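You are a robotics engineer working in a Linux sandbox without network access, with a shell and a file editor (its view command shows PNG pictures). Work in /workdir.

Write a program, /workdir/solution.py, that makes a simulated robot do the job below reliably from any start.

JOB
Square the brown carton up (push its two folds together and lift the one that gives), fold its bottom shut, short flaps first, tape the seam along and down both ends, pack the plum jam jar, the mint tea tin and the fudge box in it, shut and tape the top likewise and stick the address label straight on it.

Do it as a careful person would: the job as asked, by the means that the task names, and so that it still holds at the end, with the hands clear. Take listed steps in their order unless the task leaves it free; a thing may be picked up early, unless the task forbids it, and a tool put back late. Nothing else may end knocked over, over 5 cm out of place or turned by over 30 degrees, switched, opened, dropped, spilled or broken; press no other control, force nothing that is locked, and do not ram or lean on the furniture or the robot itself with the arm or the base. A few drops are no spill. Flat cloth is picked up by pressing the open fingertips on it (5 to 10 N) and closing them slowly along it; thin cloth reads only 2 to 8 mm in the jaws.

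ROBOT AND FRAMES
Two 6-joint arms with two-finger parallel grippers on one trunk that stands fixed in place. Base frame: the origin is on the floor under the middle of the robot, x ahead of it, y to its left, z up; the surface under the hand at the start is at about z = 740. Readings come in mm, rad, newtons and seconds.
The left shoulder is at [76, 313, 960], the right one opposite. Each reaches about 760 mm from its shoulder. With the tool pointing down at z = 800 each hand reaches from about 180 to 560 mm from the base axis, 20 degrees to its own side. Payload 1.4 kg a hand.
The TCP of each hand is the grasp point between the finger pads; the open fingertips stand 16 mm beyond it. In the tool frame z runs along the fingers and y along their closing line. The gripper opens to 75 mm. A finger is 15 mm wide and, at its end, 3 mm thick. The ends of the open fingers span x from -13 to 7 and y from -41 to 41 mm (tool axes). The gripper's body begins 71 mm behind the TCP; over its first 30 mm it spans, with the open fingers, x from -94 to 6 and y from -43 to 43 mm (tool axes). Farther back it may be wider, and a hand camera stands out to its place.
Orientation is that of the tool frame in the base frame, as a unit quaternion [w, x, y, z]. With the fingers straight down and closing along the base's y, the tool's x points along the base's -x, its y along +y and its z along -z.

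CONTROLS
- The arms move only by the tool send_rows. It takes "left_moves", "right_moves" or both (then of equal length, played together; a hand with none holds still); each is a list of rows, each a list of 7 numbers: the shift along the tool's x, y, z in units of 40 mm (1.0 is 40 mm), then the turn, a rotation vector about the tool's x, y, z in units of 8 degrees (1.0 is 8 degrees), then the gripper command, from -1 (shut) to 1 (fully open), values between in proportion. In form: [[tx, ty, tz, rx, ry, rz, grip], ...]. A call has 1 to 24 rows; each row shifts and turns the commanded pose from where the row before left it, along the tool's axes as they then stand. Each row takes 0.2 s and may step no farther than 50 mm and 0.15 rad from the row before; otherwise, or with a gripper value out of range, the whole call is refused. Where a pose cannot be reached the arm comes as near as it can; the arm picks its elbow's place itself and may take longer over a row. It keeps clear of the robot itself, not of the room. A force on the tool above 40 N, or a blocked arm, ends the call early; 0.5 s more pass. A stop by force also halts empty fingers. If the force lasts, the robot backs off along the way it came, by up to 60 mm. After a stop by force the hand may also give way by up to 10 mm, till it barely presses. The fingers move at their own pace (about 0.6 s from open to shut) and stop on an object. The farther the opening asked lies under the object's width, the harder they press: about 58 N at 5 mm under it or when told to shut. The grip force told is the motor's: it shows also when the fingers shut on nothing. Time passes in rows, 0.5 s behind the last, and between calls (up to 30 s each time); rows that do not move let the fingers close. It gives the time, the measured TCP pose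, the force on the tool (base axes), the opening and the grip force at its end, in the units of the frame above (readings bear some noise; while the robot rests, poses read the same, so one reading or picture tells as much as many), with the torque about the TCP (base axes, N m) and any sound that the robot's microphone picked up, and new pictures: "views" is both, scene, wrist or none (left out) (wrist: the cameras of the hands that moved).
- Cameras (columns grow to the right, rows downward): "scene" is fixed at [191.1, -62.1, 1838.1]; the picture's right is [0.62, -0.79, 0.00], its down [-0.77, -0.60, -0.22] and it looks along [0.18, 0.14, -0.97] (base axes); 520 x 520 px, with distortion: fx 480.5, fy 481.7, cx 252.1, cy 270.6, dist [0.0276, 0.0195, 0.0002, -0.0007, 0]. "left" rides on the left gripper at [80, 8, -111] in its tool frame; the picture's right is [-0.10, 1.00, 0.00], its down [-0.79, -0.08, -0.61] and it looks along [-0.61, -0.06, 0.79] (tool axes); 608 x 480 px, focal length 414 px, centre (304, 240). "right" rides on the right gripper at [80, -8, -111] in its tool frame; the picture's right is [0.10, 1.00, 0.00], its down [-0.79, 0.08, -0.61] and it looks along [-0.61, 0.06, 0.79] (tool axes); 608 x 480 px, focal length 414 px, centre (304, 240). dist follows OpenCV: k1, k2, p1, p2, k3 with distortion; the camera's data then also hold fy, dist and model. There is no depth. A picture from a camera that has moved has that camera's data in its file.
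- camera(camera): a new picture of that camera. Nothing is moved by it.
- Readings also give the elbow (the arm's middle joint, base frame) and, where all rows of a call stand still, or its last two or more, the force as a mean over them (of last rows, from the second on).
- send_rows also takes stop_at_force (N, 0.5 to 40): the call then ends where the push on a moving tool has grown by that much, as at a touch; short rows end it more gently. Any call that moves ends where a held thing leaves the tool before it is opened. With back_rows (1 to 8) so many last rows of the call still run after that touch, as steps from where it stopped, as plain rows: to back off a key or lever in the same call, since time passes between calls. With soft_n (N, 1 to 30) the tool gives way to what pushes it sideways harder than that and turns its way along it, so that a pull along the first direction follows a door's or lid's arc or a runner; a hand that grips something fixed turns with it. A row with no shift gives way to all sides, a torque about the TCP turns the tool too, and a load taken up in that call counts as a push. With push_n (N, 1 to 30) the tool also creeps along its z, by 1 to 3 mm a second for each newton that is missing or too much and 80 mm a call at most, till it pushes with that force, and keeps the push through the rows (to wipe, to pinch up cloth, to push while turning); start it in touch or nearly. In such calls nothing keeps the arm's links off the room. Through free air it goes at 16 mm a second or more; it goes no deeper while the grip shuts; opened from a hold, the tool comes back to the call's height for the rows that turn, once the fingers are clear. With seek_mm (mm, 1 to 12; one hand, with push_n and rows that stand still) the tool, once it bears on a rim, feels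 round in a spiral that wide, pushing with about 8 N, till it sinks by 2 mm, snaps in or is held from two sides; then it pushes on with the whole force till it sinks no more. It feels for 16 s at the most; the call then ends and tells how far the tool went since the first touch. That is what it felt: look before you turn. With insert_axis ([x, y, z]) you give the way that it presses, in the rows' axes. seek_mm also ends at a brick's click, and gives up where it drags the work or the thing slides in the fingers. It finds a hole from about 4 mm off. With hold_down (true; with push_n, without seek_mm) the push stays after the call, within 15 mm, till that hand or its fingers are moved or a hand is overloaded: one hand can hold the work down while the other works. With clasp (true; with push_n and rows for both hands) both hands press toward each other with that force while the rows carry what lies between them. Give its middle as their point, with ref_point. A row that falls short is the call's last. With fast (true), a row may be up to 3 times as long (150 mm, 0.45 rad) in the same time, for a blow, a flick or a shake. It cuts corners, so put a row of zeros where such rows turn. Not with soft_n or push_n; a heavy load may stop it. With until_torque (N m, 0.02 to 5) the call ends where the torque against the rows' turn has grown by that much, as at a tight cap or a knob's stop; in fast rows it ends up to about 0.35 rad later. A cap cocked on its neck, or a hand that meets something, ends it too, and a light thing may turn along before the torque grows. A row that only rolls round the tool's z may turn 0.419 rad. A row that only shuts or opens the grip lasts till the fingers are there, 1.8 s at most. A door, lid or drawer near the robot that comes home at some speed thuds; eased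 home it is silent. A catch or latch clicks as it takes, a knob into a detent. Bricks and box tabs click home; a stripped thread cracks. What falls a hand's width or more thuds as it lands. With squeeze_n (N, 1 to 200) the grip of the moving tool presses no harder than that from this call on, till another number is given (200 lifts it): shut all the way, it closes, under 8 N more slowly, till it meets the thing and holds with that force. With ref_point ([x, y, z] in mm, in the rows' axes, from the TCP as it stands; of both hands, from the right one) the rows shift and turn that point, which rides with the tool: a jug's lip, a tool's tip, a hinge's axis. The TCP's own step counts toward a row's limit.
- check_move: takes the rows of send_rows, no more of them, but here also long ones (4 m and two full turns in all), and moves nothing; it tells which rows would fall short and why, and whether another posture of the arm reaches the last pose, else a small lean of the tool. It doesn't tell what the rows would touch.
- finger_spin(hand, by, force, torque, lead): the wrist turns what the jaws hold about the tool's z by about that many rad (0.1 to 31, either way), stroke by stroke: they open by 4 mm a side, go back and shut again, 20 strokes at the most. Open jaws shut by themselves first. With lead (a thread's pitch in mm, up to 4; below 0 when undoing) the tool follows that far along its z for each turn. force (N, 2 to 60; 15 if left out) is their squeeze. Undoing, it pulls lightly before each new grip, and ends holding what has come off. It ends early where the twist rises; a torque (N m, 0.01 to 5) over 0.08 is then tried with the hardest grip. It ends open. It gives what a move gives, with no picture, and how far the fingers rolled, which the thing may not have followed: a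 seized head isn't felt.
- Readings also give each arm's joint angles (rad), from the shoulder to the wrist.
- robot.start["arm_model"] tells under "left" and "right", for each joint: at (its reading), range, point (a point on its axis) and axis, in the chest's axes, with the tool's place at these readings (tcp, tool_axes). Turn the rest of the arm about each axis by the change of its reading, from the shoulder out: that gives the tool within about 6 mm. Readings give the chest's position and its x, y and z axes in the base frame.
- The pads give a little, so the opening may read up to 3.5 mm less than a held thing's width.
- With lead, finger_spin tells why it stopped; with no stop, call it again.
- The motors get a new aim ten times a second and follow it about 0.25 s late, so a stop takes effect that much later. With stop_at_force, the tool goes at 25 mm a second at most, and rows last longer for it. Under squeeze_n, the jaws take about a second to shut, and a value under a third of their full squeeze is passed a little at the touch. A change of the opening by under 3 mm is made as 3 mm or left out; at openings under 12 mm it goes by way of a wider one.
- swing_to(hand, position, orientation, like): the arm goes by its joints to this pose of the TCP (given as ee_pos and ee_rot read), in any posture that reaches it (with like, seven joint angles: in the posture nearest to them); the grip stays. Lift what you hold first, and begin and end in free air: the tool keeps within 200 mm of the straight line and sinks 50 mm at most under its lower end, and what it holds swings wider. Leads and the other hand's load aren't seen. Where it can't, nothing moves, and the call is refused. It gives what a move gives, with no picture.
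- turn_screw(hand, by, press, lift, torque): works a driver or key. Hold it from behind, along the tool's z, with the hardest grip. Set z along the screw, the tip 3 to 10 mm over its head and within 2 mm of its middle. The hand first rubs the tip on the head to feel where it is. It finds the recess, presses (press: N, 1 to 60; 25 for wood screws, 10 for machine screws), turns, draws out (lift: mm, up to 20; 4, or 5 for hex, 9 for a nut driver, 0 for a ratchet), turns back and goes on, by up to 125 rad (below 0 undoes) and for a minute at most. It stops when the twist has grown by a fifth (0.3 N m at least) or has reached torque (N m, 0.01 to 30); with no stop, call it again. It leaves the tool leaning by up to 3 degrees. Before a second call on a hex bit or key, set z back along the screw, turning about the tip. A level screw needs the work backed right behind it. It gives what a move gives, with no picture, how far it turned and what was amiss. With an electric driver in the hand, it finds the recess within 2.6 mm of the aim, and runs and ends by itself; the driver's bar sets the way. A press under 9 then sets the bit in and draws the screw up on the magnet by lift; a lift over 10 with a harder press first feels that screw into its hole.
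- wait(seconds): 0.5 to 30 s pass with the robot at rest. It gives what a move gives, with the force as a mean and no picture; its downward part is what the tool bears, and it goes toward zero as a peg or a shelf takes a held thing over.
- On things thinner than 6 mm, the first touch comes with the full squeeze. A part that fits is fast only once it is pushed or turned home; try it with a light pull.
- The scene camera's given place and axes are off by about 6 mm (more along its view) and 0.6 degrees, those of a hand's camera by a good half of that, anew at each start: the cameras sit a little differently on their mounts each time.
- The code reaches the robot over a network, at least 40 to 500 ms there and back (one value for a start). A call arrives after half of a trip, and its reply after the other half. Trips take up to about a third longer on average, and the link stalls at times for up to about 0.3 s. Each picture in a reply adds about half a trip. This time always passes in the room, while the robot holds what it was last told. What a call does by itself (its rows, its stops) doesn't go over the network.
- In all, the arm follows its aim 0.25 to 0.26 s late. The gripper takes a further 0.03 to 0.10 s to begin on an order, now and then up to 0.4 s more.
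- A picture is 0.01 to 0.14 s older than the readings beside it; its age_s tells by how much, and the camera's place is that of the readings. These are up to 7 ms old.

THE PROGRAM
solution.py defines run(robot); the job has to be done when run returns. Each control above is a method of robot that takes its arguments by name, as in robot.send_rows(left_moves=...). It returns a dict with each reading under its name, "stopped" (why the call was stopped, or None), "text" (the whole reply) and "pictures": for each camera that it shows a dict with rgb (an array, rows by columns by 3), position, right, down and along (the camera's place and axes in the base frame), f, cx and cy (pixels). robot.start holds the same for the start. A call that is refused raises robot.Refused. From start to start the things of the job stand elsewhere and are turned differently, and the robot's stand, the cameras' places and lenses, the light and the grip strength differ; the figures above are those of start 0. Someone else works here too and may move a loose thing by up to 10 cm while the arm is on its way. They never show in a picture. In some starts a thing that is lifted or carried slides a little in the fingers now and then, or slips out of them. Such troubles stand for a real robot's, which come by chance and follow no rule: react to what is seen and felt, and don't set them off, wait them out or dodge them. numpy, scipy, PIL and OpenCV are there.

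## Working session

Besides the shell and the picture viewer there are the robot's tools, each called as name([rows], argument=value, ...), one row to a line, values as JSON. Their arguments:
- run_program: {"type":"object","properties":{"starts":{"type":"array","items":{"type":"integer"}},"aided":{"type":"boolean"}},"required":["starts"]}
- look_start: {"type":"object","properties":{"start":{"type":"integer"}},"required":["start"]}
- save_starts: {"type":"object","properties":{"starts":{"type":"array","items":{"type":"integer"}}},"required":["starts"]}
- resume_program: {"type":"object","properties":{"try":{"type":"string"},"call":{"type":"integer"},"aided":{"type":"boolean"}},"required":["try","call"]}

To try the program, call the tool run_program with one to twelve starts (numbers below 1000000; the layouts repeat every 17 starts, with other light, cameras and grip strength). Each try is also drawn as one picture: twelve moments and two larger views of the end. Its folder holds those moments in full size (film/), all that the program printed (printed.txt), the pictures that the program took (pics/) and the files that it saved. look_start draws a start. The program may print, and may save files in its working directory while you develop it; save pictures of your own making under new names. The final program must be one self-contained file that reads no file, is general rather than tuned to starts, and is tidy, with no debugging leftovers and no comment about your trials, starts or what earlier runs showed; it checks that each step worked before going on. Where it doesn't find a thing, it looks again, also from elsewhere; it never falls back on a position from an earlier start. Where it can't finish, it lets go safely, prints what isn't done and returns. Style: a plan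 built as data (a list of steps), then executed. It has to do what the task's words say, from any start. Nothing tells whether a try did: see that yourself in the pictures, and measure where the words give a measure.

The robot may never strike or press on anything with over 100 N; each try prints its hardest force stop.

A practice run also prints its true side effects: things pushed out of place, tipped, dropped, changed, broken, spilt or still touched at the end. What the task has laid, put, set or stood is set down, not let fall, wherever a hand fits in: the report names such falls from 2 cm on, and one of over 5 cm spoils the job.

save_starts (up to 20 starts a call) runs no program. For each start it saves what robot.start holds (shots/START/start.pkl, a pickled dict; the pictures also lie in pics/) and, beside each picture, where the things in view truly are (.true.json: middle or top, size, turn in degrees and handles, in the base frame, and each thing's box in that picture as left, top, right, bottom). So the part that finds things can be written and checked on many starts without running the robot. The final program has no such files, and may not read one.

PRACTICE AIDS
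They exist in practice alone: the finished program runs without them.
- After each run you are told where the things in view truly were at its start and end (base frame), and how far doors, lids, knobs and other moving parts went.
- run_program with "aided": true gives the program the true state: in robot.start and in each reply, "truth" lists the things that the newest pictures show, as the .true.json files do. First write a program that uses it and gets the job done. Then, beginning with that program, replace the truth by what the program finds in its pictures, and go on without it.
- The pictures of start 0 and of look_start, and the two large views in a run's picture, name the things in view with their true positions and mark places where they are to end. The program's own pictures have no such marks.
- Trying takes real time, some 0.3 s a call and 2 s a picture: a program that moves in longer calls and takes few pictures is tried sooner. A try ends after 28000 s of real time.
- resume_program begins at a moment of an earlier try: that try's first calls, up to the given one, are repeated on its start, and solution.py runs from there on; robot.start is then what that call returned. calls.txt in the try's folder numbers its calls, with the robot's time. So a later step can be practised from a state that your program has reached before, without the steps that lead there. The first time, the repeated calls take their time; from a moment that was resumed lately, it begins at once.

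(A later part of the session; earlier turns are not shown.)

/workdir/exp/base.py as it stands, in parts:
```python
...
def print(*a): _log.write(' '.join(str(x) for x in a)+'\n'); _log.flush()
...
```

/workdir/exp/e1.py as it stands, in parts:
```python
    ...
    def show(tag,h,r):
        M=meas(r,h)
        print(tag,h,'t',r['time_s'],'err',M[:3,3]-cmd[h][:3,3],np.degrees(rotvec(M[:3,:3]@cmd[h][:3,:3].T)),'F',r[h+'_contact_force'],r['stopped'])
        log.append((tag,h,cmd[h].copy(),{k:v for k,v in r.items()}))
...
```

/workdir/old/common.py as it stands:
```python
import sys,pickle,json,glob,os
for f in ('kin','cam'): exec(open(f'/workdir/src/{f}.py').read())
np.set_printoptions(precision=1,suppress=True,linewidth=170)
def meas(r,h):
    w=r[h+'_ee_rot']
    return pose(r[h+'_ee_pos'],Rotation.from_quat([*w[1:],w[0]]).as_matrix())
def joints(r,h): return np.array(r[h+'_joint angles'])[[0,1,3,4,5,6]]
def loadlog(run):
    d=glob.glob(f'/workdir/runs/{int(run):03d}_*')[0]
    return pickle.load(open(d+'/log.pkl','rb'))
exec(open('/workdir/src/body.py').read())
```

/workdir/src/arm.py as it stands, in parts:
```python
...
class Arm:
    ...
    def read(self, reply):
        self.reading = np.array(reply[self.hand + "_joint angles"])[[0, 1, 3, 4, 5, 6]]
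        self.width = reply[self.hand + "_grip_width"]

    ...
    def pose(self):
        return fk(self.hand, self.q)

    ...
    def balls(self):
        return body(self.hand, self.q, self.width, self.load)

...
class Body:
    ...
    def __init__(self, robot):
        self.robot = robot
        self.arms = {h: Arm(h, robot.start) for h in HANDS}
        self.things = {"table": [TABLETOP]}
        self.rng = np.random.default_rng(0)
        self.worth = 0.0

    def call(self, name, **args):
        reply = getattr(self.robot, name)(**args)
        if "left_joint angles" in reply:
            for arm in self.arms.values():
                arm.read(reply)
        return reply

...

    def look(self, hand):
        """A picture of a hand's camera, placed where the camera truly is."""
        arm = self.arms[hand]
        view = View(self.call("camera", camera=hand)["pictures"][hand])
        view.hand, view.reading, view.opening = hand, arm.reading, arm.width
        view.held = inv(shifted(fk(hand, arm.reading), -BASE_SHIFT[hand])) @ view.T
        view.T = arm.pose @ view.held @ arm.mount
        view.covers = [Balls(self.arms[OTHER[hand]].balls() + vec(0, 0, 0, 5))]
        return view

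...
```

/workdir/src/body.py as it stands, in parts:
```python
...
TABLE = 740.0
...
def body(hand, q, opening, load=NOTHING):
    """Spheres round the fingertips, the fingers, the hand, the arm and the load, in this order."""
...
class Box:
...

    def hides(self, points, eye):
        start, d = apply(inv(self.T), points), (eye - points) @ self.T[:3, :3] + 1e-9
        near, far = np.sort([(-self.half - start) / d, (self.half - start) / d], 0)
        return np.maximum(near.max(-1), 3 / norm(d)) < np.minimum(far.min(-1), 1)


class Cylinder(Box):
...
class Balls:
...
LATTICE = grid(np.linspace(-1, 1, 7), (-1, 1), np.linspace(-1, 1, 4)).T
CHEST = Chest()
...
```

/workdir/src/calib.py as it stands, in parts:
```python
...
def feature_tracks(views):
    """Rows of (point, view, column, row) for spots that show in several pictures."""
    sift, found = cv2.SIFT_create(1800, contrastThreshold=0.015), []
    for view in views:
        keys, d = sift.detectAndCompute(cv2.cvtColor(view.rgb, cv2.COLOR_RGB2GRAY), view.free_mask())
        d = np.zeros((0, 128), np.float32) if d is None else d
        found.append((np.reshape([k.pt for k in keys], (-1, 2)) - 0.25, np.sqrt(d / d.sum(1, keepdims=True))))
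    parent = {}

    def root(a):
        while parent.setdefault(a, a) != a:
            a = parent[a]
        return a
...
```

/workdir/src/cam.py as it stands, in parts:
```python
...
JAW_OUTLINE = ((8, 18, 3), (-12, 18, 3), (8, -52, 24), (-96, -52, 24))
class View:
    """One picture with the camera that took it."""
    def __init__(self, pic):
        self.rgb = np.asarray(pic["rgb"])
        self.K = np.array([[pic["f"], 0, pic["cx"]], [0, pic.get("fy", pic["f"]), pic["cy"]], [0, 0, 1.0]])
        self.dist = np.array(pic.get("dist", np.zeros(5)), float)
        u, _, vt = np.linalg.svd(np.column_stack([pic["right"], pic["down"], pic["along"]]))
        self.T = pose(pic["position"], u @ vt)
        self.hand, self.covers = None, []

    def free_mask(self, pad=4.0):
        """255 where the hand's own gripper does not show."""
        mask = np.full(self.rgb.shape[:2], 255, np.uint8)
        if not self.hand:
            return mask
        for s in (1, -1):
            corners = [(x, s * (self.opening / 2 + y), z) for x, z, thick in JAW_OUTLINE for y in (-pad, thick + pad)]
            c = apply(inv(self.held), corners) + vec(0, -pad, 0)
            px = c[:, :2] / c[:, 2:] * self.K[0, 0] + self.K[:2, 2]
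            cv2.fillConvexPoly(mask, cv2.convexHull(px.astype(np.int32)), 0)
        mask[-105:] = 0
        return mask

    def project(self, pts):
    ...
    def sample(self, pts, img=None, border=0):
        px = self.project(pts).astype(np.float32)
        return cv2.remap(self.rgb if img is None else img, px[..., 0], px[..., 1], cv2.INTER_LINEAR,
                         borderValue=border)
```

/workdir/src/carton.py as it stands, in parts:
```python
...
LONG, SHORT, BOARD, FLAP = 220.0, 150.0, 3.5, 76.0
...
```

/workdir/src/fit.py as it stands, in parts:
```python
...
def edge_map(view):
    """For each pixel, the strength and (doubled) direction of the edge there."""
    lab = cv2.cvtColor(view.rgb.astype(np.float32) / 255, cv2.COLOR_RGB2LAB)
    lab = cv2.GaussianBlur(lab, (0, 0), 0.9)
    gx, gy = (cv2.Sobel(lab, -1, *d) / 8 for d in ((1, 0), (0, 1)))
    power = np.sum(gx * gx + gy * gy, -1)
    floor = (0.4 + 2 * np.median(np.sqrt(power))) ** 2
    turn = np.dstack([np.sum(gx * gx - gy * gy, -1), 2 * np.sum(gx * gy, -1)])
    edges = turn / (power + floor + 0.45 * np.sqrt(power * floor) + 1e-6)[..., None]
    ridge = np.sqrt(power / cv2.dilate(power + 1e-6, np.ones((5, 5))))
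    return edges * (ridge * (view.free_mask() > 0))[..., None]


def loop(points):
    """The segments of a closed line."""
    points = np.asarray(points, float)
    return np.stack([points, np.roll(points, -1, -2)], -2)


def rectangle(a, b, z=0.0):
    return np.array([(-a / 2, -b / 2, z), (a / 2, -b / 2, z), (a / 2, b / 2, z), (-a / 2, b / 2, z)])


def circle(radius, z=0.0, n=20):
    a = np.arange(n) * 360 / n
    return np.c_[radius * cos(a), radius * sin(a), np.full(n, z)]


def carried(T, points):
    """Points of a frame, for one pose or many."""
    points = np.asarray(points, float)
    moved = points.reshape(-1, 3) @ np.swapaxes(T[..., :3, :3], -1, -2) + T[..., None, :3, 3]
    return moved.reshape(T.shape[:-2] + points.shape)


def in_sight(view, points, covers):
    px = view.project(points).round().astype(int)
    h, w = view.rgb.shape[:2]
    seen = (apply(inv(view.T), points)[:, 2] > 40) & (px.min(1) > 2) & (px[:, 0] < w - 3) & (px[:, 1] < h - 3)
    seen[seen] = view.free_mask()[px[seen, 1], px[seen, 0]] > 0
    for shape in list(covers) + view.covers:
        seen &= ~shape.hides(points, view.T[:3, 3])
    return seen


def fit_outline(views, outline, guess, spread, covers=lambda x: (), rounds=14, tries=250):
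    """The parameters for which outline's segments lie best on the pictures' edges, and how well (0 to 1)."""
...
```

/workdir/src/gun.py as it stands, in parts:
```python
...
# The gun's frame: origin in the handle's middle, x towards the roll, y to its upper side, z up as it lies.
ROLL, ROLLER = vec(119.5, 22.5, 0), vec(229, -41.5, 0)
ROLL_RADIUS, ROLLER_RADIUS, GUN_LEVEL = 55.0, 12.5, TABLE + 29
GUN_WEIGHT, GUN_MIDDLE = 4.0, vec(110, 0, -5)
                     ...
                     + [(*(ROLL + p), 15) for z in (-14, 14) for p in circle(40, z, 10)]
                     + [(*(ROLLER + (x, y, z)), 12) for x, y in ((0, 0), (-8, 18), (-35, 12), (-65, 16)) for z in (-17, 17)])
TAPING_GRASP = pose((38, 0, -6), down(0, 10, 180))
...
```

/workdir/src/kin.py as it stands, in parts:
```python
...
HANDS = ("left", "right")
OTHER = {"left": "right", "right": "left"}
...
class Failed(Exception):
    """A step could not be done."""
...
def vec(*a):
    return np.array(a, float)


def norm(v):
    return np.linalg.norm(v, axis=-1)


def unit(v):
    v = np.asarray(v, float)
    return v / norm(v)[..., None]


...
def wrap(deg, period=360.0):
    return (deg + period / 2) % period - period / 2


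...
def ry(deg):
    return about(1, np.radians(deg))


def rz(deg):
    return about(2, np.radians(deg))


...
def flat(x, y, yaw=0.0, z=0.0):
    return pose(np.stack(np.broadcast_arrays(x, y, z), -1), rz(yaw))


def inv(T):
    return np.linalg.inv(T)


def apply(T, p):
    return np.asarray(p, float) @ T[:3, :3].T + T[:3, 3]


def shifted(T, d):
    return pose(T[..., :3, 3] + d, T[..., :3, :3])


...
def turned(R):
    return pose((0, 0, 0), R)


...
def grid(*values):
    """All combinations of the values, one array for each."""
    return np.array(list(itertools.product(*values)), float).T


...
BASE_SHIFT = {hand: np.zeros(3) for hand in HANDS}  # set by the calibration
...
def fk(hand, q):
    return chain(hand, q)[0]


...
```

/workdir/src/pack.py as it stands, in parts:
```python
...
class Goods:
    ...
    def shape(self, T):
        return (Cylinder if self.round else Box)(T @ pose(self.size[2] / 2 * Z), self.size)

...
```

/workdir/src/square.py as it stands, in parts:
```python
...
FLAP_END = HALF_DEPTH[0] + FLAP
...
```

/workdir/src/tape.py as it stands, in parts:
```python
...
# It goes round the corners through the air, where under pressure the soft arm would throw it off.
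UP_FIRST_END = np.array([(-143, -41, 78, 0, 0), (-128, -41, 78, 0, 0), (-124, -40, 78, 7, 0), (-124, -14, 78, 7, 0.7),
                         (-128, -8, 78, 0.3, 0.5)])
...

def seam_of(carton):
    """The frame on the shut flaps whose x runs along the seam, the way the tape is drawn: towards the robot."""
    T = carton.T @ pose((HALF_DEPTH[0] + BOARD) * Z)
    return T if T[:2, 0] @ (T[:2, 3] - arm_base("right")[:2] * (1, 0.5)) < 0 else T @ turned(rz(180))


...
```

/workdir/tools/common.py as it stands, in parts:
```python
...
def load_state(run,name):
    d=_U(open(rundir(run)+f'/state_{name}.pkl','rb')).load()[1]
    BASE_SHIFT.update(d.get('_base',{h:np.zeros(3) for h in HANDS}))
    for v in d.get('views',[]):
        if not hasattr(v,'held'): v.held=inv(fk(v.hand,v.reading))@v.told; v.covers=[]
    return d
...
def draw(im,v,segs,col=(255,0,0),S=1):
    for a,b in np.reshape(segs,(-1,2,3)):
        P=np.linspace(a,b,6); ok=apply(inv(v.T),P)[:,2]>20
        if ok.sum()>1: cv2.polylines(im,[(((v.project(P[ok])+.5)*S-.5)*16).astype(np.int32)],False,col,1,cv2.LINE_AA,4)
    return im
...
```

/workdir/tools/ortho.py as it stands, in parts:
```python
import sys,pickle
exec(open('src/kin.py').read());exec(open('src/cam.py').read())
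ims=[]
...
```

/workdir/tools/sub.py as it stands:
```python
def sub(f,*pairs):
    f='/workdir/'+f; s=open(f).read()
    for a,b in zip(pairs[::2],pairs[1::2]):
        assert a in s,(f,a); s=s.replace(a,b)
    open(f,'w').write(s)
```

```bash
cd /workdir; cat > /tmp/a.py <<'E'
exec(open('/workdir/tools/common.py').read())
np.set_printoptions(precision=2)
def tint(rgb):
    l=np.log(rgb.astype(np.float32)+4); return np.stack([l[...,0]-l[...,1],l[...,2]-l[...,1],l[...,1]],-1)
S={}; ims=[]
for s in (0,1,2,3,6,9,12,15):
    d=load_state(f'85_{s}','survey'); t=d['t0']; V=d['views']+[d['scene']]
    F=lambda n:flat(*t[n]['centre'][:2],t[n]['yaw'])
    G=flat(*t['blue tape gun']['handles'][0][:2],t['blue tape gun']['yaw']); c=t.get('brown carton')
    g=lambda a,b,z:grid(np.linspace(-a,a,5),np.linspace(-b,b,5),(z,)).T
    P=dict(table=apply(F('gift tray'),circle(150,740)),carton=apply(F('brown carton back wall'),g(80,100,752)),fudge=apply(F('fudge box'),g(45,18,784)),jar=apply(F('plum jam jar'),g(14,14,812)),tin=apply(F('mint tea tin'),g(14,14,814)),
      label=apply(F('address label'),g(34,50,815)),feeder=apply(F('label feeder'),np.r_[g(3,45,815)+50*X,g(3,45,815)-50*X]),tray=apply(F('gift tray'),np.r_[g(3,70,746)+88*X,g(3,70,746)-88*X]),
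      handle=apply(G,g(40,5,780)),hub=apply(G,g(18,18,795)+ROLL),roll=apply(G,circle(47,793)+ROLL),cork=apply(G,g(30,20,741)-70*Y))
    for cam in ('left','right',None):
        W=[v for v in V if v.hand==cam]
        col=lambda p:np.vstack([np.zeros((0,3))]+[tint(v.sample(p[None,k])[0]) for v in W for k in [in_sight(v,p,[])] if k.any()])
        allp=np.vstack([tint(v.rgb[::4,::4]).reshape(-1,3) for v in W]); ref=np.median(allp[(allp[:,0]<-0.12)&(allp[:,1]<-0.05)&(allp[:,2]>3.9)],0)
        S.setdefault('ref',[]).append(ref)
        for n,p in P.items():
            c=col(p)
            if len(c)>20: S.setdefault(n,[]).append(np.median(c,0)-ref)
    xs,ys=np.arange(1150,100,-4.),np.arange(800,-800,-4.); Q=np.stack(np.broadcast_arrays(xs[:,None],ys[None],740.),-1)
    st=[]
    for v in V:
        ok=in_sight(v,Q.reshape(-1,3),[CHEST]).reshape(Q.shape[:2]); im=v.sample(Q).astype(np.float32); im[~ok]=np.nan; st.append(im)
    ims.append(np.nan_to_num(np.nanmedian(st,0)).astype(np.uint8))
for n,c in S.items(): print(n,len(c),np.median(c,0),np.min(c,0),np.max(c,0))
cv2.imwrite('/workdir/pics/m.png',np.vstack([np.hstack(ims[:4]),np.hstack(ims[4:])])[...,::-1])
E
python3 -W ignore /tmp/a.py
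```

```text
Traceback (most recent call last):
  File "/tmp/a.py", line 11, in <module>
    P=dict(table=apply(F('gift tray'),circle(150,740)),carton=apply(F('brown carton back wall'),g(80,100,752)),fudge=apply(F('fudge box'),g(45,18,784)),jar=apply(F('plum jam jar'),g(14,14,812)),tin=apply(F('mint tea tin'),g(14,14,814)),
                                                                    ~^^^^^^^^^^^^^^^^^^^^^^^^^^
  File "/tmp/a.py", line 8, in <lambda>
    F=lambda n:flat(*t[n]['centre'][:2],t[n]['yaw'])
                                        ~~~~^^^^^^^
KeyError: 'yaw'
```

View /workdir/pics/m.png

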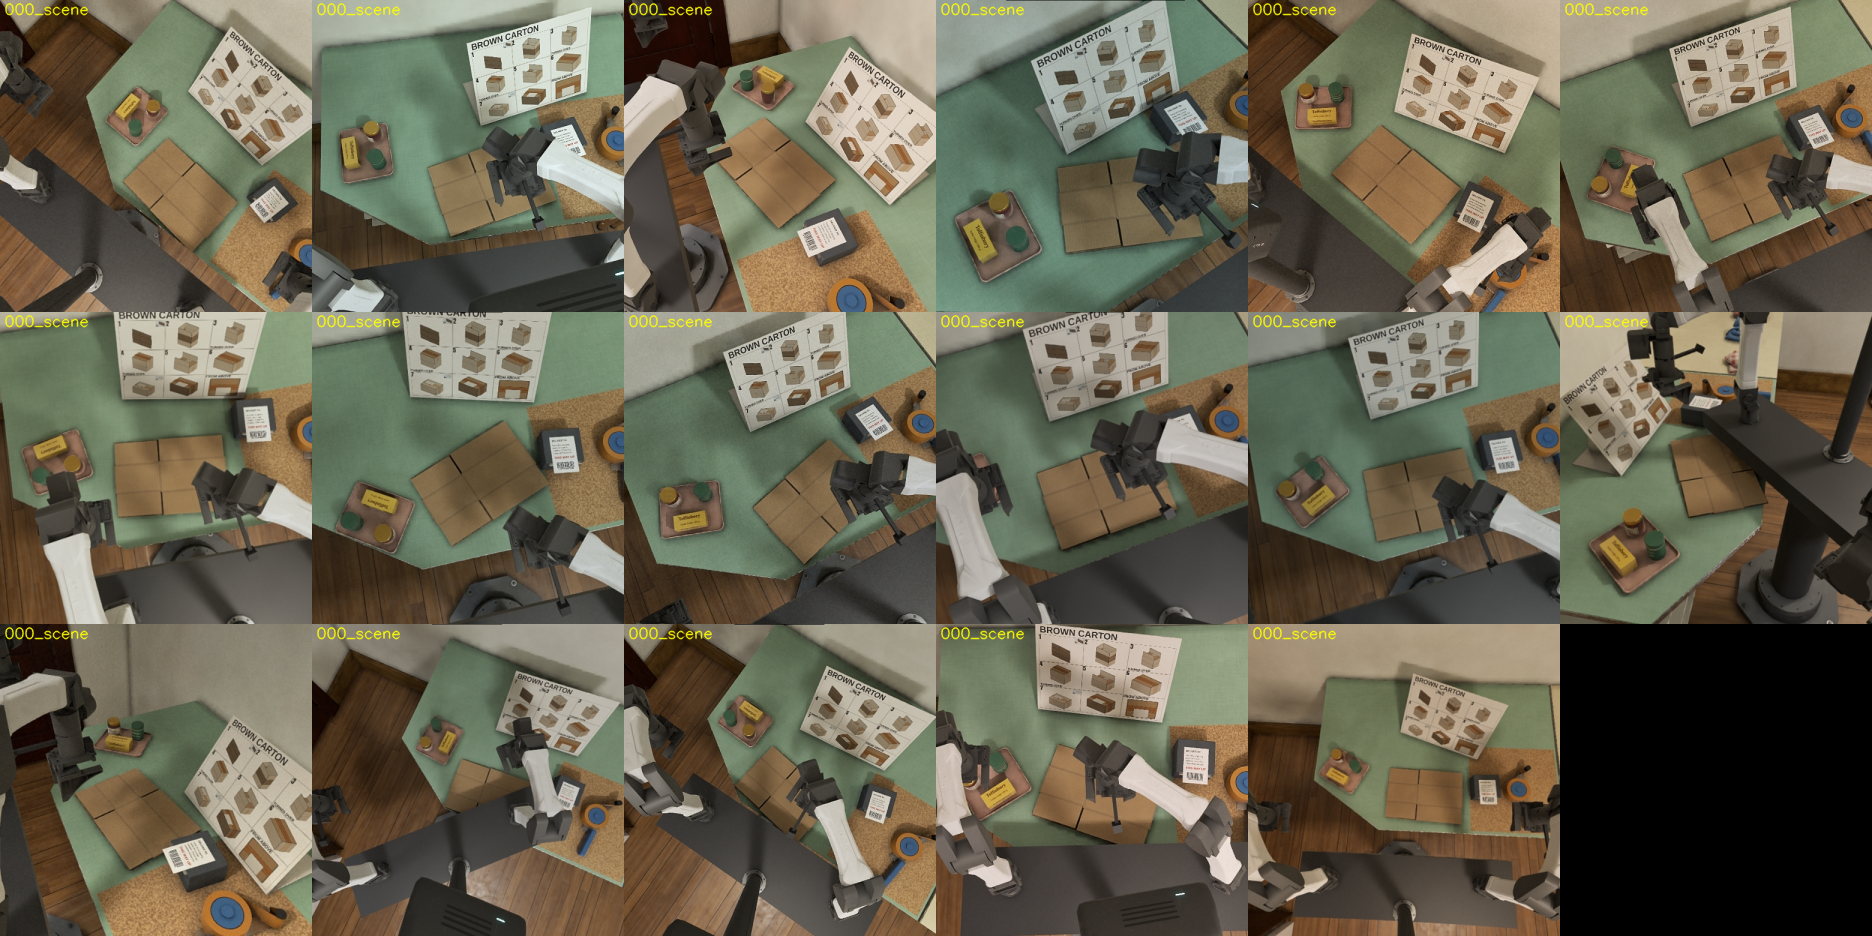

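```bash
cd /workdir; cat >> tools/common.py <<'E'
def true_base(t):
    """place (x,y,yaw) of the flat carton's lower wall"""
    W={'brown carton':(0,0),'brown carton back wall':(0,-150),'brown carton left wall':(0,35),'brown carton right wall':(0,-185)}
    yaw=t['brown carton inside']['yaw']+90; n=[k for k in W if k in t][0]
    return vec(*(np.array(t[n]['centre'][:2])-rz(yaw)[:2,:2]@W[n]),yaw)
E
sed -i "s/apply(F('brown carton back wall'),g(80,100,752))/apply(flat(*true_base(t)),g(80,100,752)-70*Y)/" /tmp/a.py; python3 -W ignore /tmp/a.py
```

```text
ref 24 [-0.14 -0.22  4.88] [-0.27 -0.29  4.54] [-0.12 -0.16  5.09]
table 15 [-0.   -0.   -0.02] [-0.   -0.02 -0.08] [0.03 0.01 0.13]
carton 24 [ 0.38 -0.15 -0.16] [ 0.22 -0.17 -0.32] [0.53 0.07 0.28]
fudge 17 [ 0.34 -0.53  0.07] [ 0.29 -0.7  -0.29] [0.38 0.2  0.24]
jar 21 [ 0.4  -0.6  -0.16] [ 0.31 -0.64 -0.94] [ 0.47  0.2  -0.03]
tin 17 [-0.19 -0.06 -0.41] [-0.23 -0.08 -0.6 ] [-0.    0.01  0.03]
label 24 [0.18 0.15 0.34] [0.16 0.12 0.11] [0.35 0.22 0.49]
feeder 24 [ 0.15  0.18 -0.73] [ 0.12  0.08 -0.88] [ 0.33  0.25 -0.27]
tray 22 [ 0.41  0.02 -0.37] [ 0.27 -0.01 -1.08] [ 0.5   0.11 -0.05]
handle 12 [-0.16  0.49 -0.47] [-0.25  0.44 -1.01] [-0.08  0.54 -0.26]
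hub 19 [-0.17  0.49 -0.32] [-0.25  0.4  -0.5 ] [-0.05  0.54 -0.18]
roll 16 [ 0.49 -0.33 -0.2 ] [ 0.39 -0.52 -0.41] [ 0.58 -0.18 -0.07]
cork 11 [ 0.03  0.37 -0.94] [-0.08 -0.21 -1.16] [0.43 0.47 0.1 ]
```

View /workdir/pics/m.png

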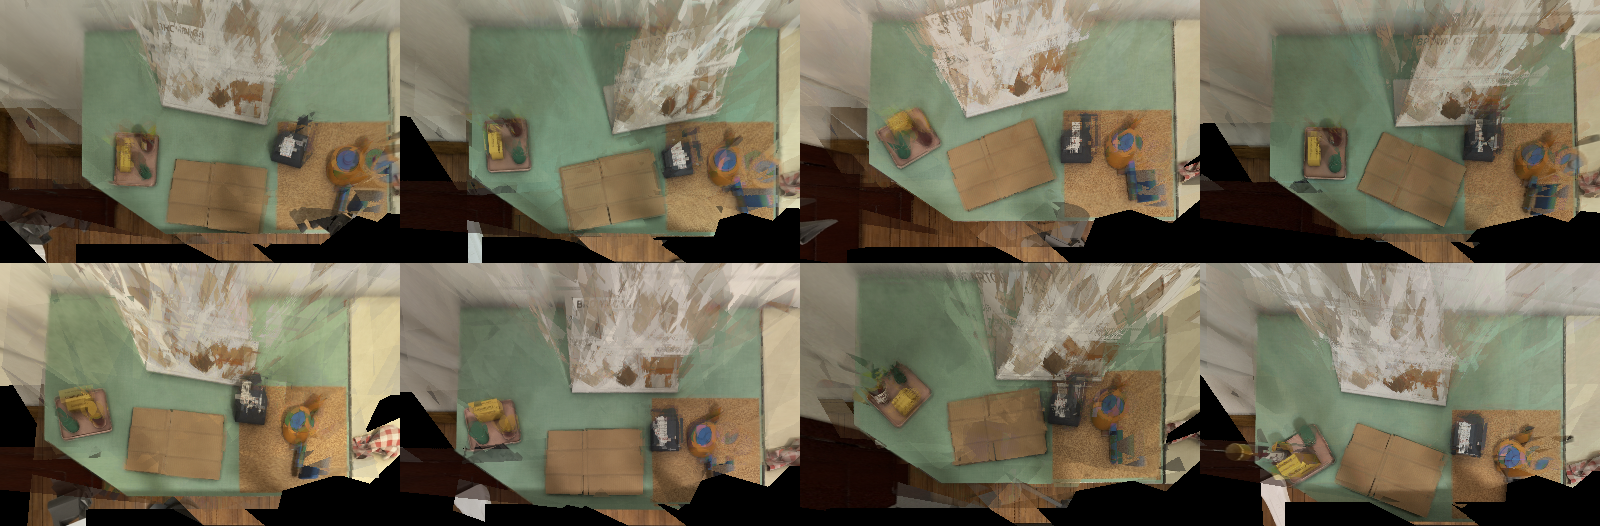

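```bash
cd /workdir; cat > /tmp/a.py <<'E'
exec(open('/workdir/tools/common.py').read())
ims=[]
for s,k in ((6,10),(9,10),(12,10),(2,10)):
    d=load_state(f'85_{s}','survey'); t=d['t0']; v=d['views'][k]
    G=flat(*t['blue tape gun']['handles'][0][:2],t['blue tape gun']['yaw'],769)
    im=cv2.resize(v.rgb,None,fx=2,fy=2,interpolation=cv2.INTER_CUBIC)
    segs=np.vstack([loop(rectangle(110,22,15)),loop(circle(55,24,30)+ROLL),loop(circle(38,25,30)+ROLL),loop(circle(12.5,24,12)+ROLLER)])
    draw(im,v,apply(G,segs),(255,255,0),2)
    c=(v.project(apply(G,(95,0,0)))*2).astype(int); im=cv2.copyMakeBorder(im,400,400,400,400,0)
    ims.append(im[c[1]+400-260:c[1]+400+380,c[0]+400-210:c[0]+400+210][::-1,::-1]); print(apply(inv(G),v.T[:3,3]))
print(t['blue tape gun'])
cv2.imwrite('/workdir/pics/m.png',np.hstack(ims)[...,::-1])
E
python3 -W ignore /tmp/a.py
```

```text
[-136.5  -38.3  321.2]
[-88.4  31.8 325.8]
[-186.1   66.9  318. ]
[-181.1  139.7  320.4]
{'name': 'blue tape gun', 'centre': [491.0, -485.0, 769.0], 'size': [307.0, 125.0, 58.0], 'yaw': 6.0, 'tilt': 0, 'foot_top_z': [740.0, 798.0], 'handles': [[399.0, -512.0, 769.0]]}
```

View /workdir/pics/m.png

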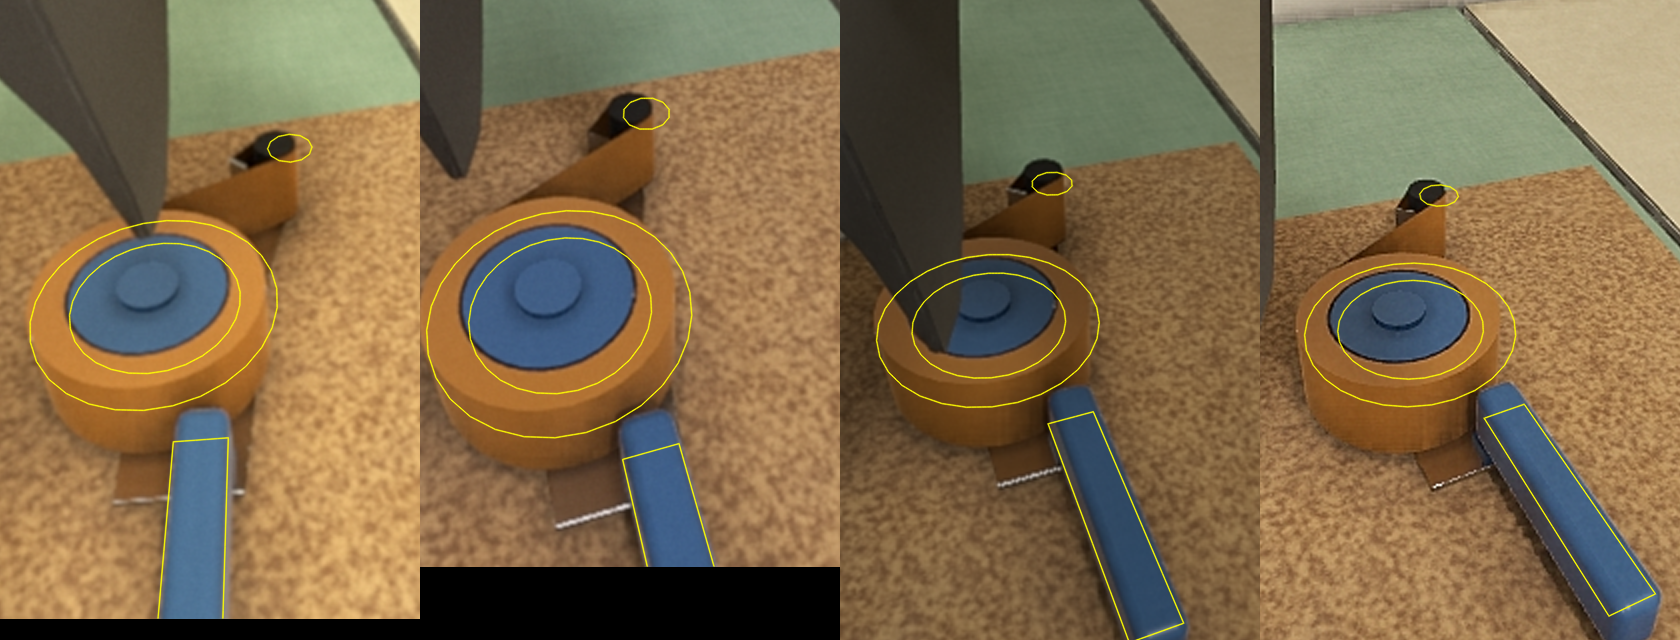

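```bash
cd /workdir; cat > /tmp/a.py <<'E'
exec(open('/workdir/tools/common.py').read())
def outline(x):
    o=[]
    for p in x:
        roll=vec(p[0],p[1],p[2]); 
        h=np.array([[(p[7],p[9],p[10]),(p[8],p[9],p[10])],[(p[7],-p[9],p[10]),(p[8],-p[9],p[10])]])
        o.append(apply(G,np.vstack([loop(circle(p[3],0,24)+roll),loop(circle(p[4],0,20)+roll),loop(circle(12,0,10)+vec(p[5],p[6],24)),h,loop(circle(13,p[11],10)+roll)])))
    return np.array(o)
R=[]
for s in (0,1,2,3,6,9,12,15):
    d=load_state(f'85_{s}','survey'); t=d['t0']; V=[v for v in d['views'] if v.hand=='right']
    g=t['blue tape gun']; G=flat(*g['handles'][0][:2],g['yaw'],769)
    x,q=fit_outline(V,outline,[124,27,24,52,36,229,-33,-55,65,12,10,4],[4,4,3,2,2,4,4,.1,.1,1.5,3,2],rounds=18); R.append(x); print(x,round(q,2),apply(inv(G),g['centre']))
print(np.median(R,0))
E
python3 -W ignore /tmp/a.py
```

```text
[129.6  20.5  27.6  54.5  37.7 231.8 -35.1 -55.   65.   10.3  10.8   2.9] 0.52 [93.8 16.9  0. ]
[126.3  25.9  28.1  54.5  37.6 235.7 -39.6 -55.   65.   11.1  17.    2.6] 0.57 [93.9 18.3  0. ]
[132.2  24.4  23.8  54.2  37.6 237.2 -36.4 -55.   65.1  10.7  18.7   3.4] 0.56 [94.3 17.2  0. ]
[127.9  25.1  27.2  53.8  37.4 236.6 -38.5 -55.   65.   13.5  10.    3. ] 0.52 [93.7 16.5  0. ]
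[128.7  27.   23.9  54.   37.3 232.9 -33.1 -55.   65.   10.7  12.8   3.1] 0.64 [93.3 18.1  0. ]
[128.9  26.1  25.9  54.   37.4 235.2 -35.1 -55.   65.   11.7  13.5   2.7] 0.62 [94. 17.  0.]
[132.8  22.8  25.4  54.7  37.9 233.5 -30.5 -55.   65.   12.4  17.    2.8] 0.53 [93.6 16.7  0. ]
[129.2  25.3  26.2  54.6  37.9 238.2 -37.  -55.   65.1  12.7  11.1   1.6] 0.62 [93.5 17.2  0. ]
[129.   25.2  26.1  54.3  37.6 235.5 -35.7 -55.   65.   11.4  13.1   2.8]
```

```bash
cd /workdir; python3 - <<'E'
exec(open('tools/sub.py').read())
sub('src/gun.py','ROLL, ROLLER = vec(119.5, 22.5, 0), vec(229, -41.5, 0)','ROLL, ROLLER = vec(130, 25, 0), vec(235, -34, 0)',
 'ROLL_RADIUS, ROLLER_RADIUS, GUN_LEVEL = 55.0, 12.5, TABLE + 29','GUN_LEVEL = TABLE + 29',
 '((0, 0), (-8, 18), (-35, 12), (-65, 16))','((0, 0), (-10, 14), (-37, 8), (-65, 10))')
s=open('src/tape.py').read()
a,b=s.index('UP_FIRST_END = '),s.index('\n\ndef seam_of')
s=s[:a]+'''UP_FIRST_END = np.array([(-151, -44, 78, 0, 0), (-136, -44, 78, 0, 0), (-128, -43, 78, 6.7, 0), (-128, -17, 78, 6.7, 0.7),
                         (-136, -11, 78, 0.3, 0.5)])
ONTO_TOP = np.array([(-138, 15, 78, 0, 0.5), (-107, 15, 78, 0.7, 0.3), (-105, 11, 78, 1, 0), (-103, 11, 78, 1.2, -6.2),
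                     (-64, 11, 78, 1, -6.2)])
ALONG_TOP = np.array([(5, 11, 60, 0.8, -6), (70, 12, 42, 0.8, -6)])
OFF_TOP = np.array([(86, 12, 34, 0.8, -5), (100, 12, 34, 0.6, -3.5), (101, 14, 34, 0.5, 0), (134, 16, 34, 0.5, 0),
                    (134, -17, 34, 0, -0.7), (122, -17, 34, 0, -0.7)])
DOWN_LAST_END = np.array([(122, -19, 34, -5.6, -1.2), (122, -46, 34, -5.6, -1.8)])
CUT = np.array([(122, -49, 46, -5.6, -1.5), (122, -51, 60, -5.6, -1.5), (125, -51, 60, 0, -0.5), (145, -48, 60, 0, 0)])
'''+s[b:]
open('src/tape.py','w').write(s)
E
cat > src/find.py <<'E'

# ---------------------------------------------------------------- finding things on the table

# Colours are told against the table's: log(red / green), log(blue / green), log(green).
GREEN, BROWN, PINK, ORANGE = (0, 0, 0), (0.41, -0.15, -0.1), (0.42, 0.02, -0.3), (0.52, -0.4, -0.15)
YELLOW, GOLD, MINT, BLUE = (0.35, -0.56, 0.05), (0.41, -0.6, -0.15), (-0.19, -0.06, -0.43), (-0.17, 0.49, -0.4)
WHITE, SLATE = (0.18, 0.15, 0.35), (0.15, 0.18, -0.75)
COLOUR_SPREAD = np.float32([0.08, 0.1, 0.33])
CELL = 4.0


def tints(rgb):
    light = np.log(cv2.GaussianBlur(rgb, (3, 3), 0).astype(np.float32) + 4)
    return np.dstack([light[..., 0] - light[..., 1], light[..., 2] - light[..., 1], light[..., 1]])


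def table_tint(views):
    """The commonest green of one camera's pictures."""
    pixels = np.vstack([tints(v.rgb)[::4, ::4].reshape(-1, 3) for v in views])
    pixels = pixels[(pixels[:, 0] + 0.4 * pixels[:, 1] < -0.12) & (pixels[:, 1] < -0.04) & (pixels[:, 2] > 3.9)]
    if len(pixels) < 200:
        raise Failed("the table is not in sight")
    tint = np.median(pixels, 0)
    for _ in range(6):
        tint = np.median(pixels[norm((pixels - tint) / COLOUR_SPREAD) < 1.2], 0)
    return tint


def likeness(view, colour):
    off = (tints(view.rgb) - view.tint - np.float32(colour)) / COLOUR_SPREAD
    return np.exp(-0.5 * np.sum(off * off, -1))


def colour_share(views, colour, points):
    """How well the colour fits at a grid of points, trusting steep looks most."""
    total, weights = 0, 0.03
    for view in views:
        rays = unit(points - view.T[:3, 3])
        weight = view.sample(points, view.mask.astype(np.float32)) * rays[..., 2] ** 2 * (rays @ view.T[:3, 2] > 0.5)
        total, weights = total + weight * view.sample(points, likeness(view, colour)), weights + weight
    return np.float32(total / weights)


class Kind:
    """How a thing looks in its frame on the table: level patches of colour with their weights, its edges, and its bulk."""

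    def __init__(self, yaws, patches, edges, solids=(), shape=Box):
        self.yaws, self.patches, self.edges = yaws, patches, np.vstack(edges)
        self.solids, self.shape = solids, shape

    def shapes(self, place):
        return [self.shape(flat(*place, TABLE) @ T, size) for T, size in self.solids]

    def outline(self, places):
        return carried(flat(*places.T, TABLE), self.edges)

    def search(self, views, centre, reach):
        """The place within reach of the centre where the colours fit best, and how well."""
        size = int(max(norm(polygon[:, :2]).max() for _, polygon, _ in self.patches) / CELL) + 2
        axis = CELL * np.arange(-size - int(reach / CELL), size + int(reach / CELL) + 1)
        ground = np.stack(np.broadcast_arrays(centre[0] + axis[:, None], centre[1] + axis, TABLE), -1)
        layers = {(colour, polygon[0, 2]) for colour, polygon, _ in self.patches}
        shares = {(colour, z): colour_share(views, colour, ground + z * Z) for colour, z in layers}
        found = []
        for yaw in self.yaws:
            score = 0
            for colour, polygon, weight in self.patches:
                corners = (polygon @ rz(yaw).T)[:, 1::-1] / CELL + size
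                kernel = cv2.fillPoly(np.zeros((2 * size + 1,) * 2, np.float32), [(corners * 16).astype(np.int32)], 1, shift=4)
                score = score + cv2.filter2D(shares[colour, polygon[0, 2]], -1, weight * kernel / kernel.sum())[size:-size, size:-size]
            i, j = np.unravel_index(score.argmax(), score.shape)
            found.append((vec(*ground[i + size, j + size, :2], yaw), score[i, j]))
        return max(found, key=lambda option: option[1])

    def refine(self, views, place, spread=5.0):
        turn = 0.6 * spread if len(self.yaws) > 1 else 1e-3
        return fit_outline(views, self.outline, place, (spread, spread, turn), self.shapes, rounds=10, tries=100)


def blot(colour, polygon, rim=1.5):
    """A patch of a colour that does not go on round it."""
    middle = polygon.mean(0)
    return [(colour, polygon, 1 + 1 / (rim**2 - 1)), (colour, middle + rim * (polygon - middle), -1 - 1 / (rim**2 - 1))]


def cuboid(a, b, low, high, centre=(0, 0, 0)):
    foot, top = rectangle(a, b, low) + centre, rectangle(a, b, high) + centre
    return np.vstack([loop(foot), loop(top), np.stack([foot, top], 1)])


def round_kind(colour, width, height):
    top = circle(width / 2, height + 4)
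    return Kind((0,), blot(colour, top, 1.7), [loop(top)], [(pose((height / 2 + 4) * Z), (width, width, height))], Cylinder)


TABLE_OUTLINE = np.array([(-400, 210, 0), (-170, 610, 0), (400, 610, 0), (400, -610, 0), (-400, -610, 0)], float)
LEAFLET_FACE = pose((67, 0, 132), ry(27))
HANDLE, HUB, TAPE_ROLL = rectangle(128, 23, 13) + 5 * X, circle(37.6, 25) + ROLL, circle(54.5, 25, 26) + ROLL
FLAT_CARTON = rectangle(2 * FLAP_END, LONG + SHORT + 2 * BOARD, 10) - SHORT / 2 * Y
KINDS = {
    "table": Kind(range(-60, 61, 3), [(GREEN, TABLE_OUTLINE, 5), (GREEN, TABLE_OUTLINE * vec(1.2, 1.15, 1), -5)],
                  [loop(TABLE_OUTLINE)[[0, 1, 4]]]),
    "leaflet": Kind(range(-75, 46, 3), [(WHITE, rectangle(30, 420, 15) + 18 * X, 1), (WHITE, rectangle(30, 420, 240) + 110 * X, 1),
                                        (WHITE, rectangle(40, 420, 15) - 20 * X, -1), (GREEN, rectangle(40, 420, 0) - 25 * X, 0.5)]
                    + [(WHITE, rectangle(30, 40, 15) + (18, y, 0), -0.4) for y in (-235, 235)],
                    [loop(apply(LEAFLET_FACE @ turned(ry(90)), rectangle(297, 420)))], [(LEAFLET_FACE @ pose(42 * X), (80, 420, 297))]),
    "tray": Kind(range(-90, 90, 6), blot(PINK, rectangle(200, 170, 8), 1.3), [loop(rectangle(198, 168, 12))],
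                 [(pose(6 * Z), (200, 170, 12))]),
    "label": Kind(range(-75, 46, 5), blot(WHITE, rectangle(114, 76, 75) + 57 * X, 1.35) + [(SLATE, rectangle(120, 120, 75) + 84 * X, 1)],
                  [loop(rectangle(114, 76, 75) + 57 * X)]),
    "gun": Kind(range(-90, 135, 5), [(BLUE, HANDLE, 0.6), (BLUE, HUB, 0.6), (BLUE, TAPE_ROLL, -0.3), (ORANGE, TAPE_ROLL, 0.4)],
                [loop(HANDLE), loop(HUB), loop(TAPE_ROLL), loop(circle(12, 25, 10) + ROLLER)]),
    "carton": Kind(range(-75, 46, 3), blot(BROWN, FLAT_CARTON, 1.25), [loop(FLAT_CARTON)]),
    "fudge box": Kind(range(-90, 90, 6), blot(YELLOW, rectangle(100, 45, 44)), [cuboid(100, 45, 4, 44)], [(pose(24 * Z), (100, 45, 40))]),
    "plum jam jar": round_kind(GOLD, 54, 68),
    "mint tea tin": round_kind(MINT, 51, 70),
}
E
python3 - <<'E'
exec(open('/workdir/tools/sub.py').read())
import os; os.chdir('/workdir')
sub('src/cam.py','''        self.hand, self.covers = None, []

    def free_mask(self, pad=4.0):
        """255 where the hand's own gripper does not show."""
        mask = np.full(self.rgb.shape[:2], 255, np.uint8)
        if not self.hand:
            return mask
        for s in (1, -1):
            corners = [(x, s * (self.opening / 2 + y), z) for x, z, thick in JAW_OUTLINE for y in (-pad, thick + pad)]
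            c = apply(inv(self.held), corners) + vec(0, -pad, 0)
            px = c[:, :2] / c[:, 2:] * self.K[0, 0] + self.K[:2, 2]
            cv2.fillConvexPoly(mask, cv2.convexHull(px.astype(np.int32)), 0)
        mask[-105:] = 0
        return mask
''','''        self.hand = self.tint = None
        self.mask = np.ones(self.rgb.shape[:2], np.uint8)  # 0 where the robot is in the way

    def mask_points(self, points):
        cv2.fillConvexPoly(self.mask, cv2.convexHull(self.project(points).astype(np.int32)), 0)

    def mask_jaws(self, opening, pad=4.0):
        for s in (1, -1):
            corners = [(x, s * (opening / 2 + y), z) for x, z, thick in JAW_OUTLINE for y in (-pad, thick + pad)]
            self.mask_points(apply(self.T @ inv(self.held), corners) - pad * self.T[:3, 1])
        self.mask[-105:] = 0

    def mask_balls(self, balls):
        for ball, (x, y, depth) in zip(balls, apply(inv(self.T), balls[:, :3])):
            if depth > 0.6 * np.hypot(x, y):
                radius = self.K[0, 0] * (ball[3] + 5) * norm(vec(x, y, depth)) / depth**2
                cv2.circle(self.mask, self.project(ball[:3]).astype(int).tolist(), int(radius), 0, -1)
''')
sub('src/calib.py','view.free_mask()','view.mask')
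sub('src/fit.py','(view.free_mask() > 0)','view.mask','view.free_mask()[px','view.mask[px','list(covers) + view.covers','covers')
sub('src/arm.py','''        """A picture of a hand's camera, placed where the camera truly is."""
        arm = self.arms[hand]
        view = View(self.call("camera", camera=hand)["pictures"][hand])
        view.hand, view.reading, view.opening = hand, arm.reading, arm.width
        view.held = inv(shifted(fk(hand, arm.reading), -BASE_SHIFT[hand])) @ view.T
        view.T = arm.pose @ view.held @ arm.mount
        view.covers = [Balls(self.arms[OTHER[hand]].balls() + vec(0, 0, 0, 5))]
        return view''','''        """A picture of a hand's camera or of the scene's, placed where the camera truly is."""
        view = View(self.call("camera", camera=camera)["pictures"][camera])
        view.tint = self.tints.get(camera)
        if camera in HANDS:
            arm = self.arms[camera]
            view.hand, view.reading = camera, arm.reading
            view.held = inv(shifted(fk(camera, arm.reading), -BASE_SHIFT[camera])) @ view.T
            view.T = arm.pose @ view.held @ arm.mount
            view.mask_jaws(arm.width)
        else:
            view.T = self.scene_error @ view.T
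            view.mask_points(apply(CHEST.T, LATTICE * CHEST.half))
        for hand in set(HANDS) - {camera}:
            view.mask_balls(self.arms[hand].balls())
        return view''','def look(self, hand):','def look(self, camera):',
'        self.worth = 0.0\n','        self.worth = 0.0\n        self.tints, self.scene_error = {}, np.eye(4)\n')
sub('src/body.py','''
    def hides(self, points, eye):
        d, centres = unit(points - eye), self.balls[:, :3] - eye
        depth = np.clip(d @ centres.T, 0, norm(points - eye)[:, None] - 3)
        return (norm(centres - depth[..., None] * d[:, None]) < self.balls[:, 3]).any(-1)
''','''
    def hides(self, points, eye):
        d, centres = unit(points - eye), self.balls[:, :3] - eye
        depth = np.clip(d @ centres.T, 0, norm(points - eye)[:, None] - 3)
        return (norm(centres - depth[..., None] * d[:, None]) < self.balls[:, 3]).any(-1)
''')
E
echo src/find.py >> src/ORDER
cat >> tools/common.py <<'E'
def survey85(s):
    d=load_state(f'85_{s}','survey')
    for v in d['views']+[d['scene']]:
        v.mask=np.ones(v.rgb.shape[:2],np.uint8)
        if v.hand: v.mask_jaws(v.opening); v.mask_balls(v.covers[0].balls)
        else: v.mask_points(apply(CHEST.T,LATTICE*CHEST.half)); v.mask_balls(np.vstack(d['parked']))
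    for h in ('left','right',None):
        W=[v for v in d['views']+[d['scene']] if v.hand==h]; t=table_tint(W)
        for v in W: v.tint=t
    return d
def true_places(t):
    P={n:vec(*t[n]['centre'][:2],t[n]['yaw']) for n in ('fudge box','plum jam jar','mint tea tin')}
    P['tray']=vec(*t['gift tray']['centre'][:2],t['gift tray']['yaw']); P['carton']=true_base(t)
    e=t['address label']; P['label']=vec(*apply(flat(*e['centre'][:2],e['yaw']+90),-57*X)[:2],e['yaw']+90)
    e=t['blue tape gun']; P['gun']=vec(*e['handles'][0][:2],e['yaw'])
    return P
E
cat > /tmp/a.py <<'E'
exec(open('/workdir/tools/common.py').read())
for s in map(int,sys.argv[1:]):
    d=survey85(s); P=true_places(d['t0']); V=d['views']+[d['scene']]; o=f'{s}'; t0=time.time()
    for n,k in KINDS.items():
        p,sc=k.search(V,(600,-100),400 if n=='table' else 650); r,q=k.refine(d['views'],p,8)
        e=r-P.get(n,0); e[2]=wrap(e[2],180)*(len(k.yaws)>1)
        o+=' |%s %.2f %.2f %s'%(n.split()[-1][:3],sc,q,' '.join('%.0f'%x if n not in P else '%.1f'%x for x in e))
    print(o,'%.0fs'%(time.time()-t0))
E
(python3 /tmp/a.py 0 1 2 3 & python3 /tmp/a.py 6 9 12 15; wait)
```

```text
0 |tab 0.45 0.35 619 -138 -1 |lea 1.69 0.37 692 -55 -11 |tra 0.36 0.34 -0.9 -0.8 -0.2 |lab 0.97 0.50 0.7 -3.3 -0.0 |gun 0.55 0.15 25.8 -25.1 3.5 |car 0.59 0.41 -2.3 -1.2 1.0 |box 0.51 0.61 -0.7 0.2 -0.1 |jar 0.56 0.48 -1.5 0.5 0.0 |tin 0.63 0.52 -0.8 0.7 0.0 21s
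1 |tab 0.44 0.17 569 102 -65 |lea 1.34 0.40 655 -249 11 |tra 0.34 0.43 3.1 1.4 -1.0 |lab 1.06 0.40 -1.3 -2.1 -0.3 |gun 0.53 0.12 24.1 -13.1 3.1 |car 0.63 0.42 0.2 -3.3 1.0 |box 0.57 0.59 2.6 1.0 -0.7 |jar 0.54 0.53 1.1 0.8 -0.0 |tin 0.59 0.58 0.6 0.7 -0.0 20s
2 |tab 0.45 0.35 667 -86 -0 |lea 1.67 0.39 735 -65 15 |tra 0.30 0.38 -5.3 -2.3 0.1 |lab 0.98 0.63 0.9 -0.6 0.4 |gun 0.56 0.14 34.8 -13.6 0.3 |car 0.62 0.46 -5.1 0.6 1.0 |box 0.43 0.41 -3.4 1.6 0.2 |jar 0.48 0.44 -4.8 0.7 0.0 |tin 0.63 0.56 -3.4 0.6 0.0 20s
3 |tab 0.45 0.29 616 -89 -1 |lea 1.27 0.04 765 107 -55 |tra 0.38 0.39 -6.3 -1.0 0.1 |lab 1.03 0.66 -1.6 -1.3 0.3 |gun 0.49 0.15 27.4 -16.3 -0.3 |car 0.66 0.36 -3.5 -4.9 0.2 |box 0.51 0.64 -2.9 -0.0 -0.1 |jar 0.58 0.36 -5.9 -3.3 0.0 |tin 0.68 0.55 -2.8 0.4 0.0 20s
6 |tab 0.46 0.41 619 5 -0 |lea 1.42 0.22 700 74 -10 |tra 0.34 0.45 -4.5 -1.2 -0.3 |lab 1.01 0.68 -2.0 -1.3 0.3 |gun 0.51 0.14 22.6 3.3 -2.4 |car 0.68 0.46 -3.3 3.3 0.9 |box 0.61 0.48 -0.9 -0.2 -1.1 |jar 0.59 0.45 -1.8 -0.1 0.0 |tin 0.59 0.31 -8.5 -5.8 0.0 21s
9 |tab 0.45 0.36 567 -37 -2 |lea 1.47 0.41 635 -95 0 |tra 0.34 0.44 -0.8 3.2 -0.7 |lab 1.03 0.60 -0.1 -1.2 0.1 |gun 0.42 0.10 23.6 -6.3 5.4 |car 0.75 0.47 -3.9 -0.7 1.3 |box 0.61 0.56 -1.7 1.6 -0.7 |jar 0.62 0.46 -2.7 1.7 0.0 |tin 0.60 0.60 -1.7 1.6 0.0 21s
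12 |tab 0.41 0.08 642 170 -52 |lea 1.39 0.05 815 113 -54 |tra 0.29 0.37 3.3 2.3 -0.1 |lab 1.03 0.57 1.7 -2.6 -0.5 |gun 0.46 0.16 36.9 -8.3 -0.8 |car 0.70 0.40 3.3 0.1 0.3 |box 0.45 0.35 6.6 6.2 -0.4 |jar 0.43 0.35 3.6 2.9 0.0 |tin 0.22 0.17 -7.1 4.7 0.0 21s
15 |tab 0.45 0.34 534 -31 -1 |lea 1.62 0.38 609 27 -8 |tra 0.22 0.39 3.5 2.5 -0.1 |lab 0.95 0.50 0.8 -1.7 0.1 |gun 0.27 0.11 99.8 -118.4 72.9 |car 0.58 0.39 -2.6 -0.6 1.5 |box 0.37 0.16 -1.0 -10.0 47.9 |jar 0.45 0.54 0.9 4.0 0.0 |tin 0.61 0.48 1.0 3.0 0.0 20s
```

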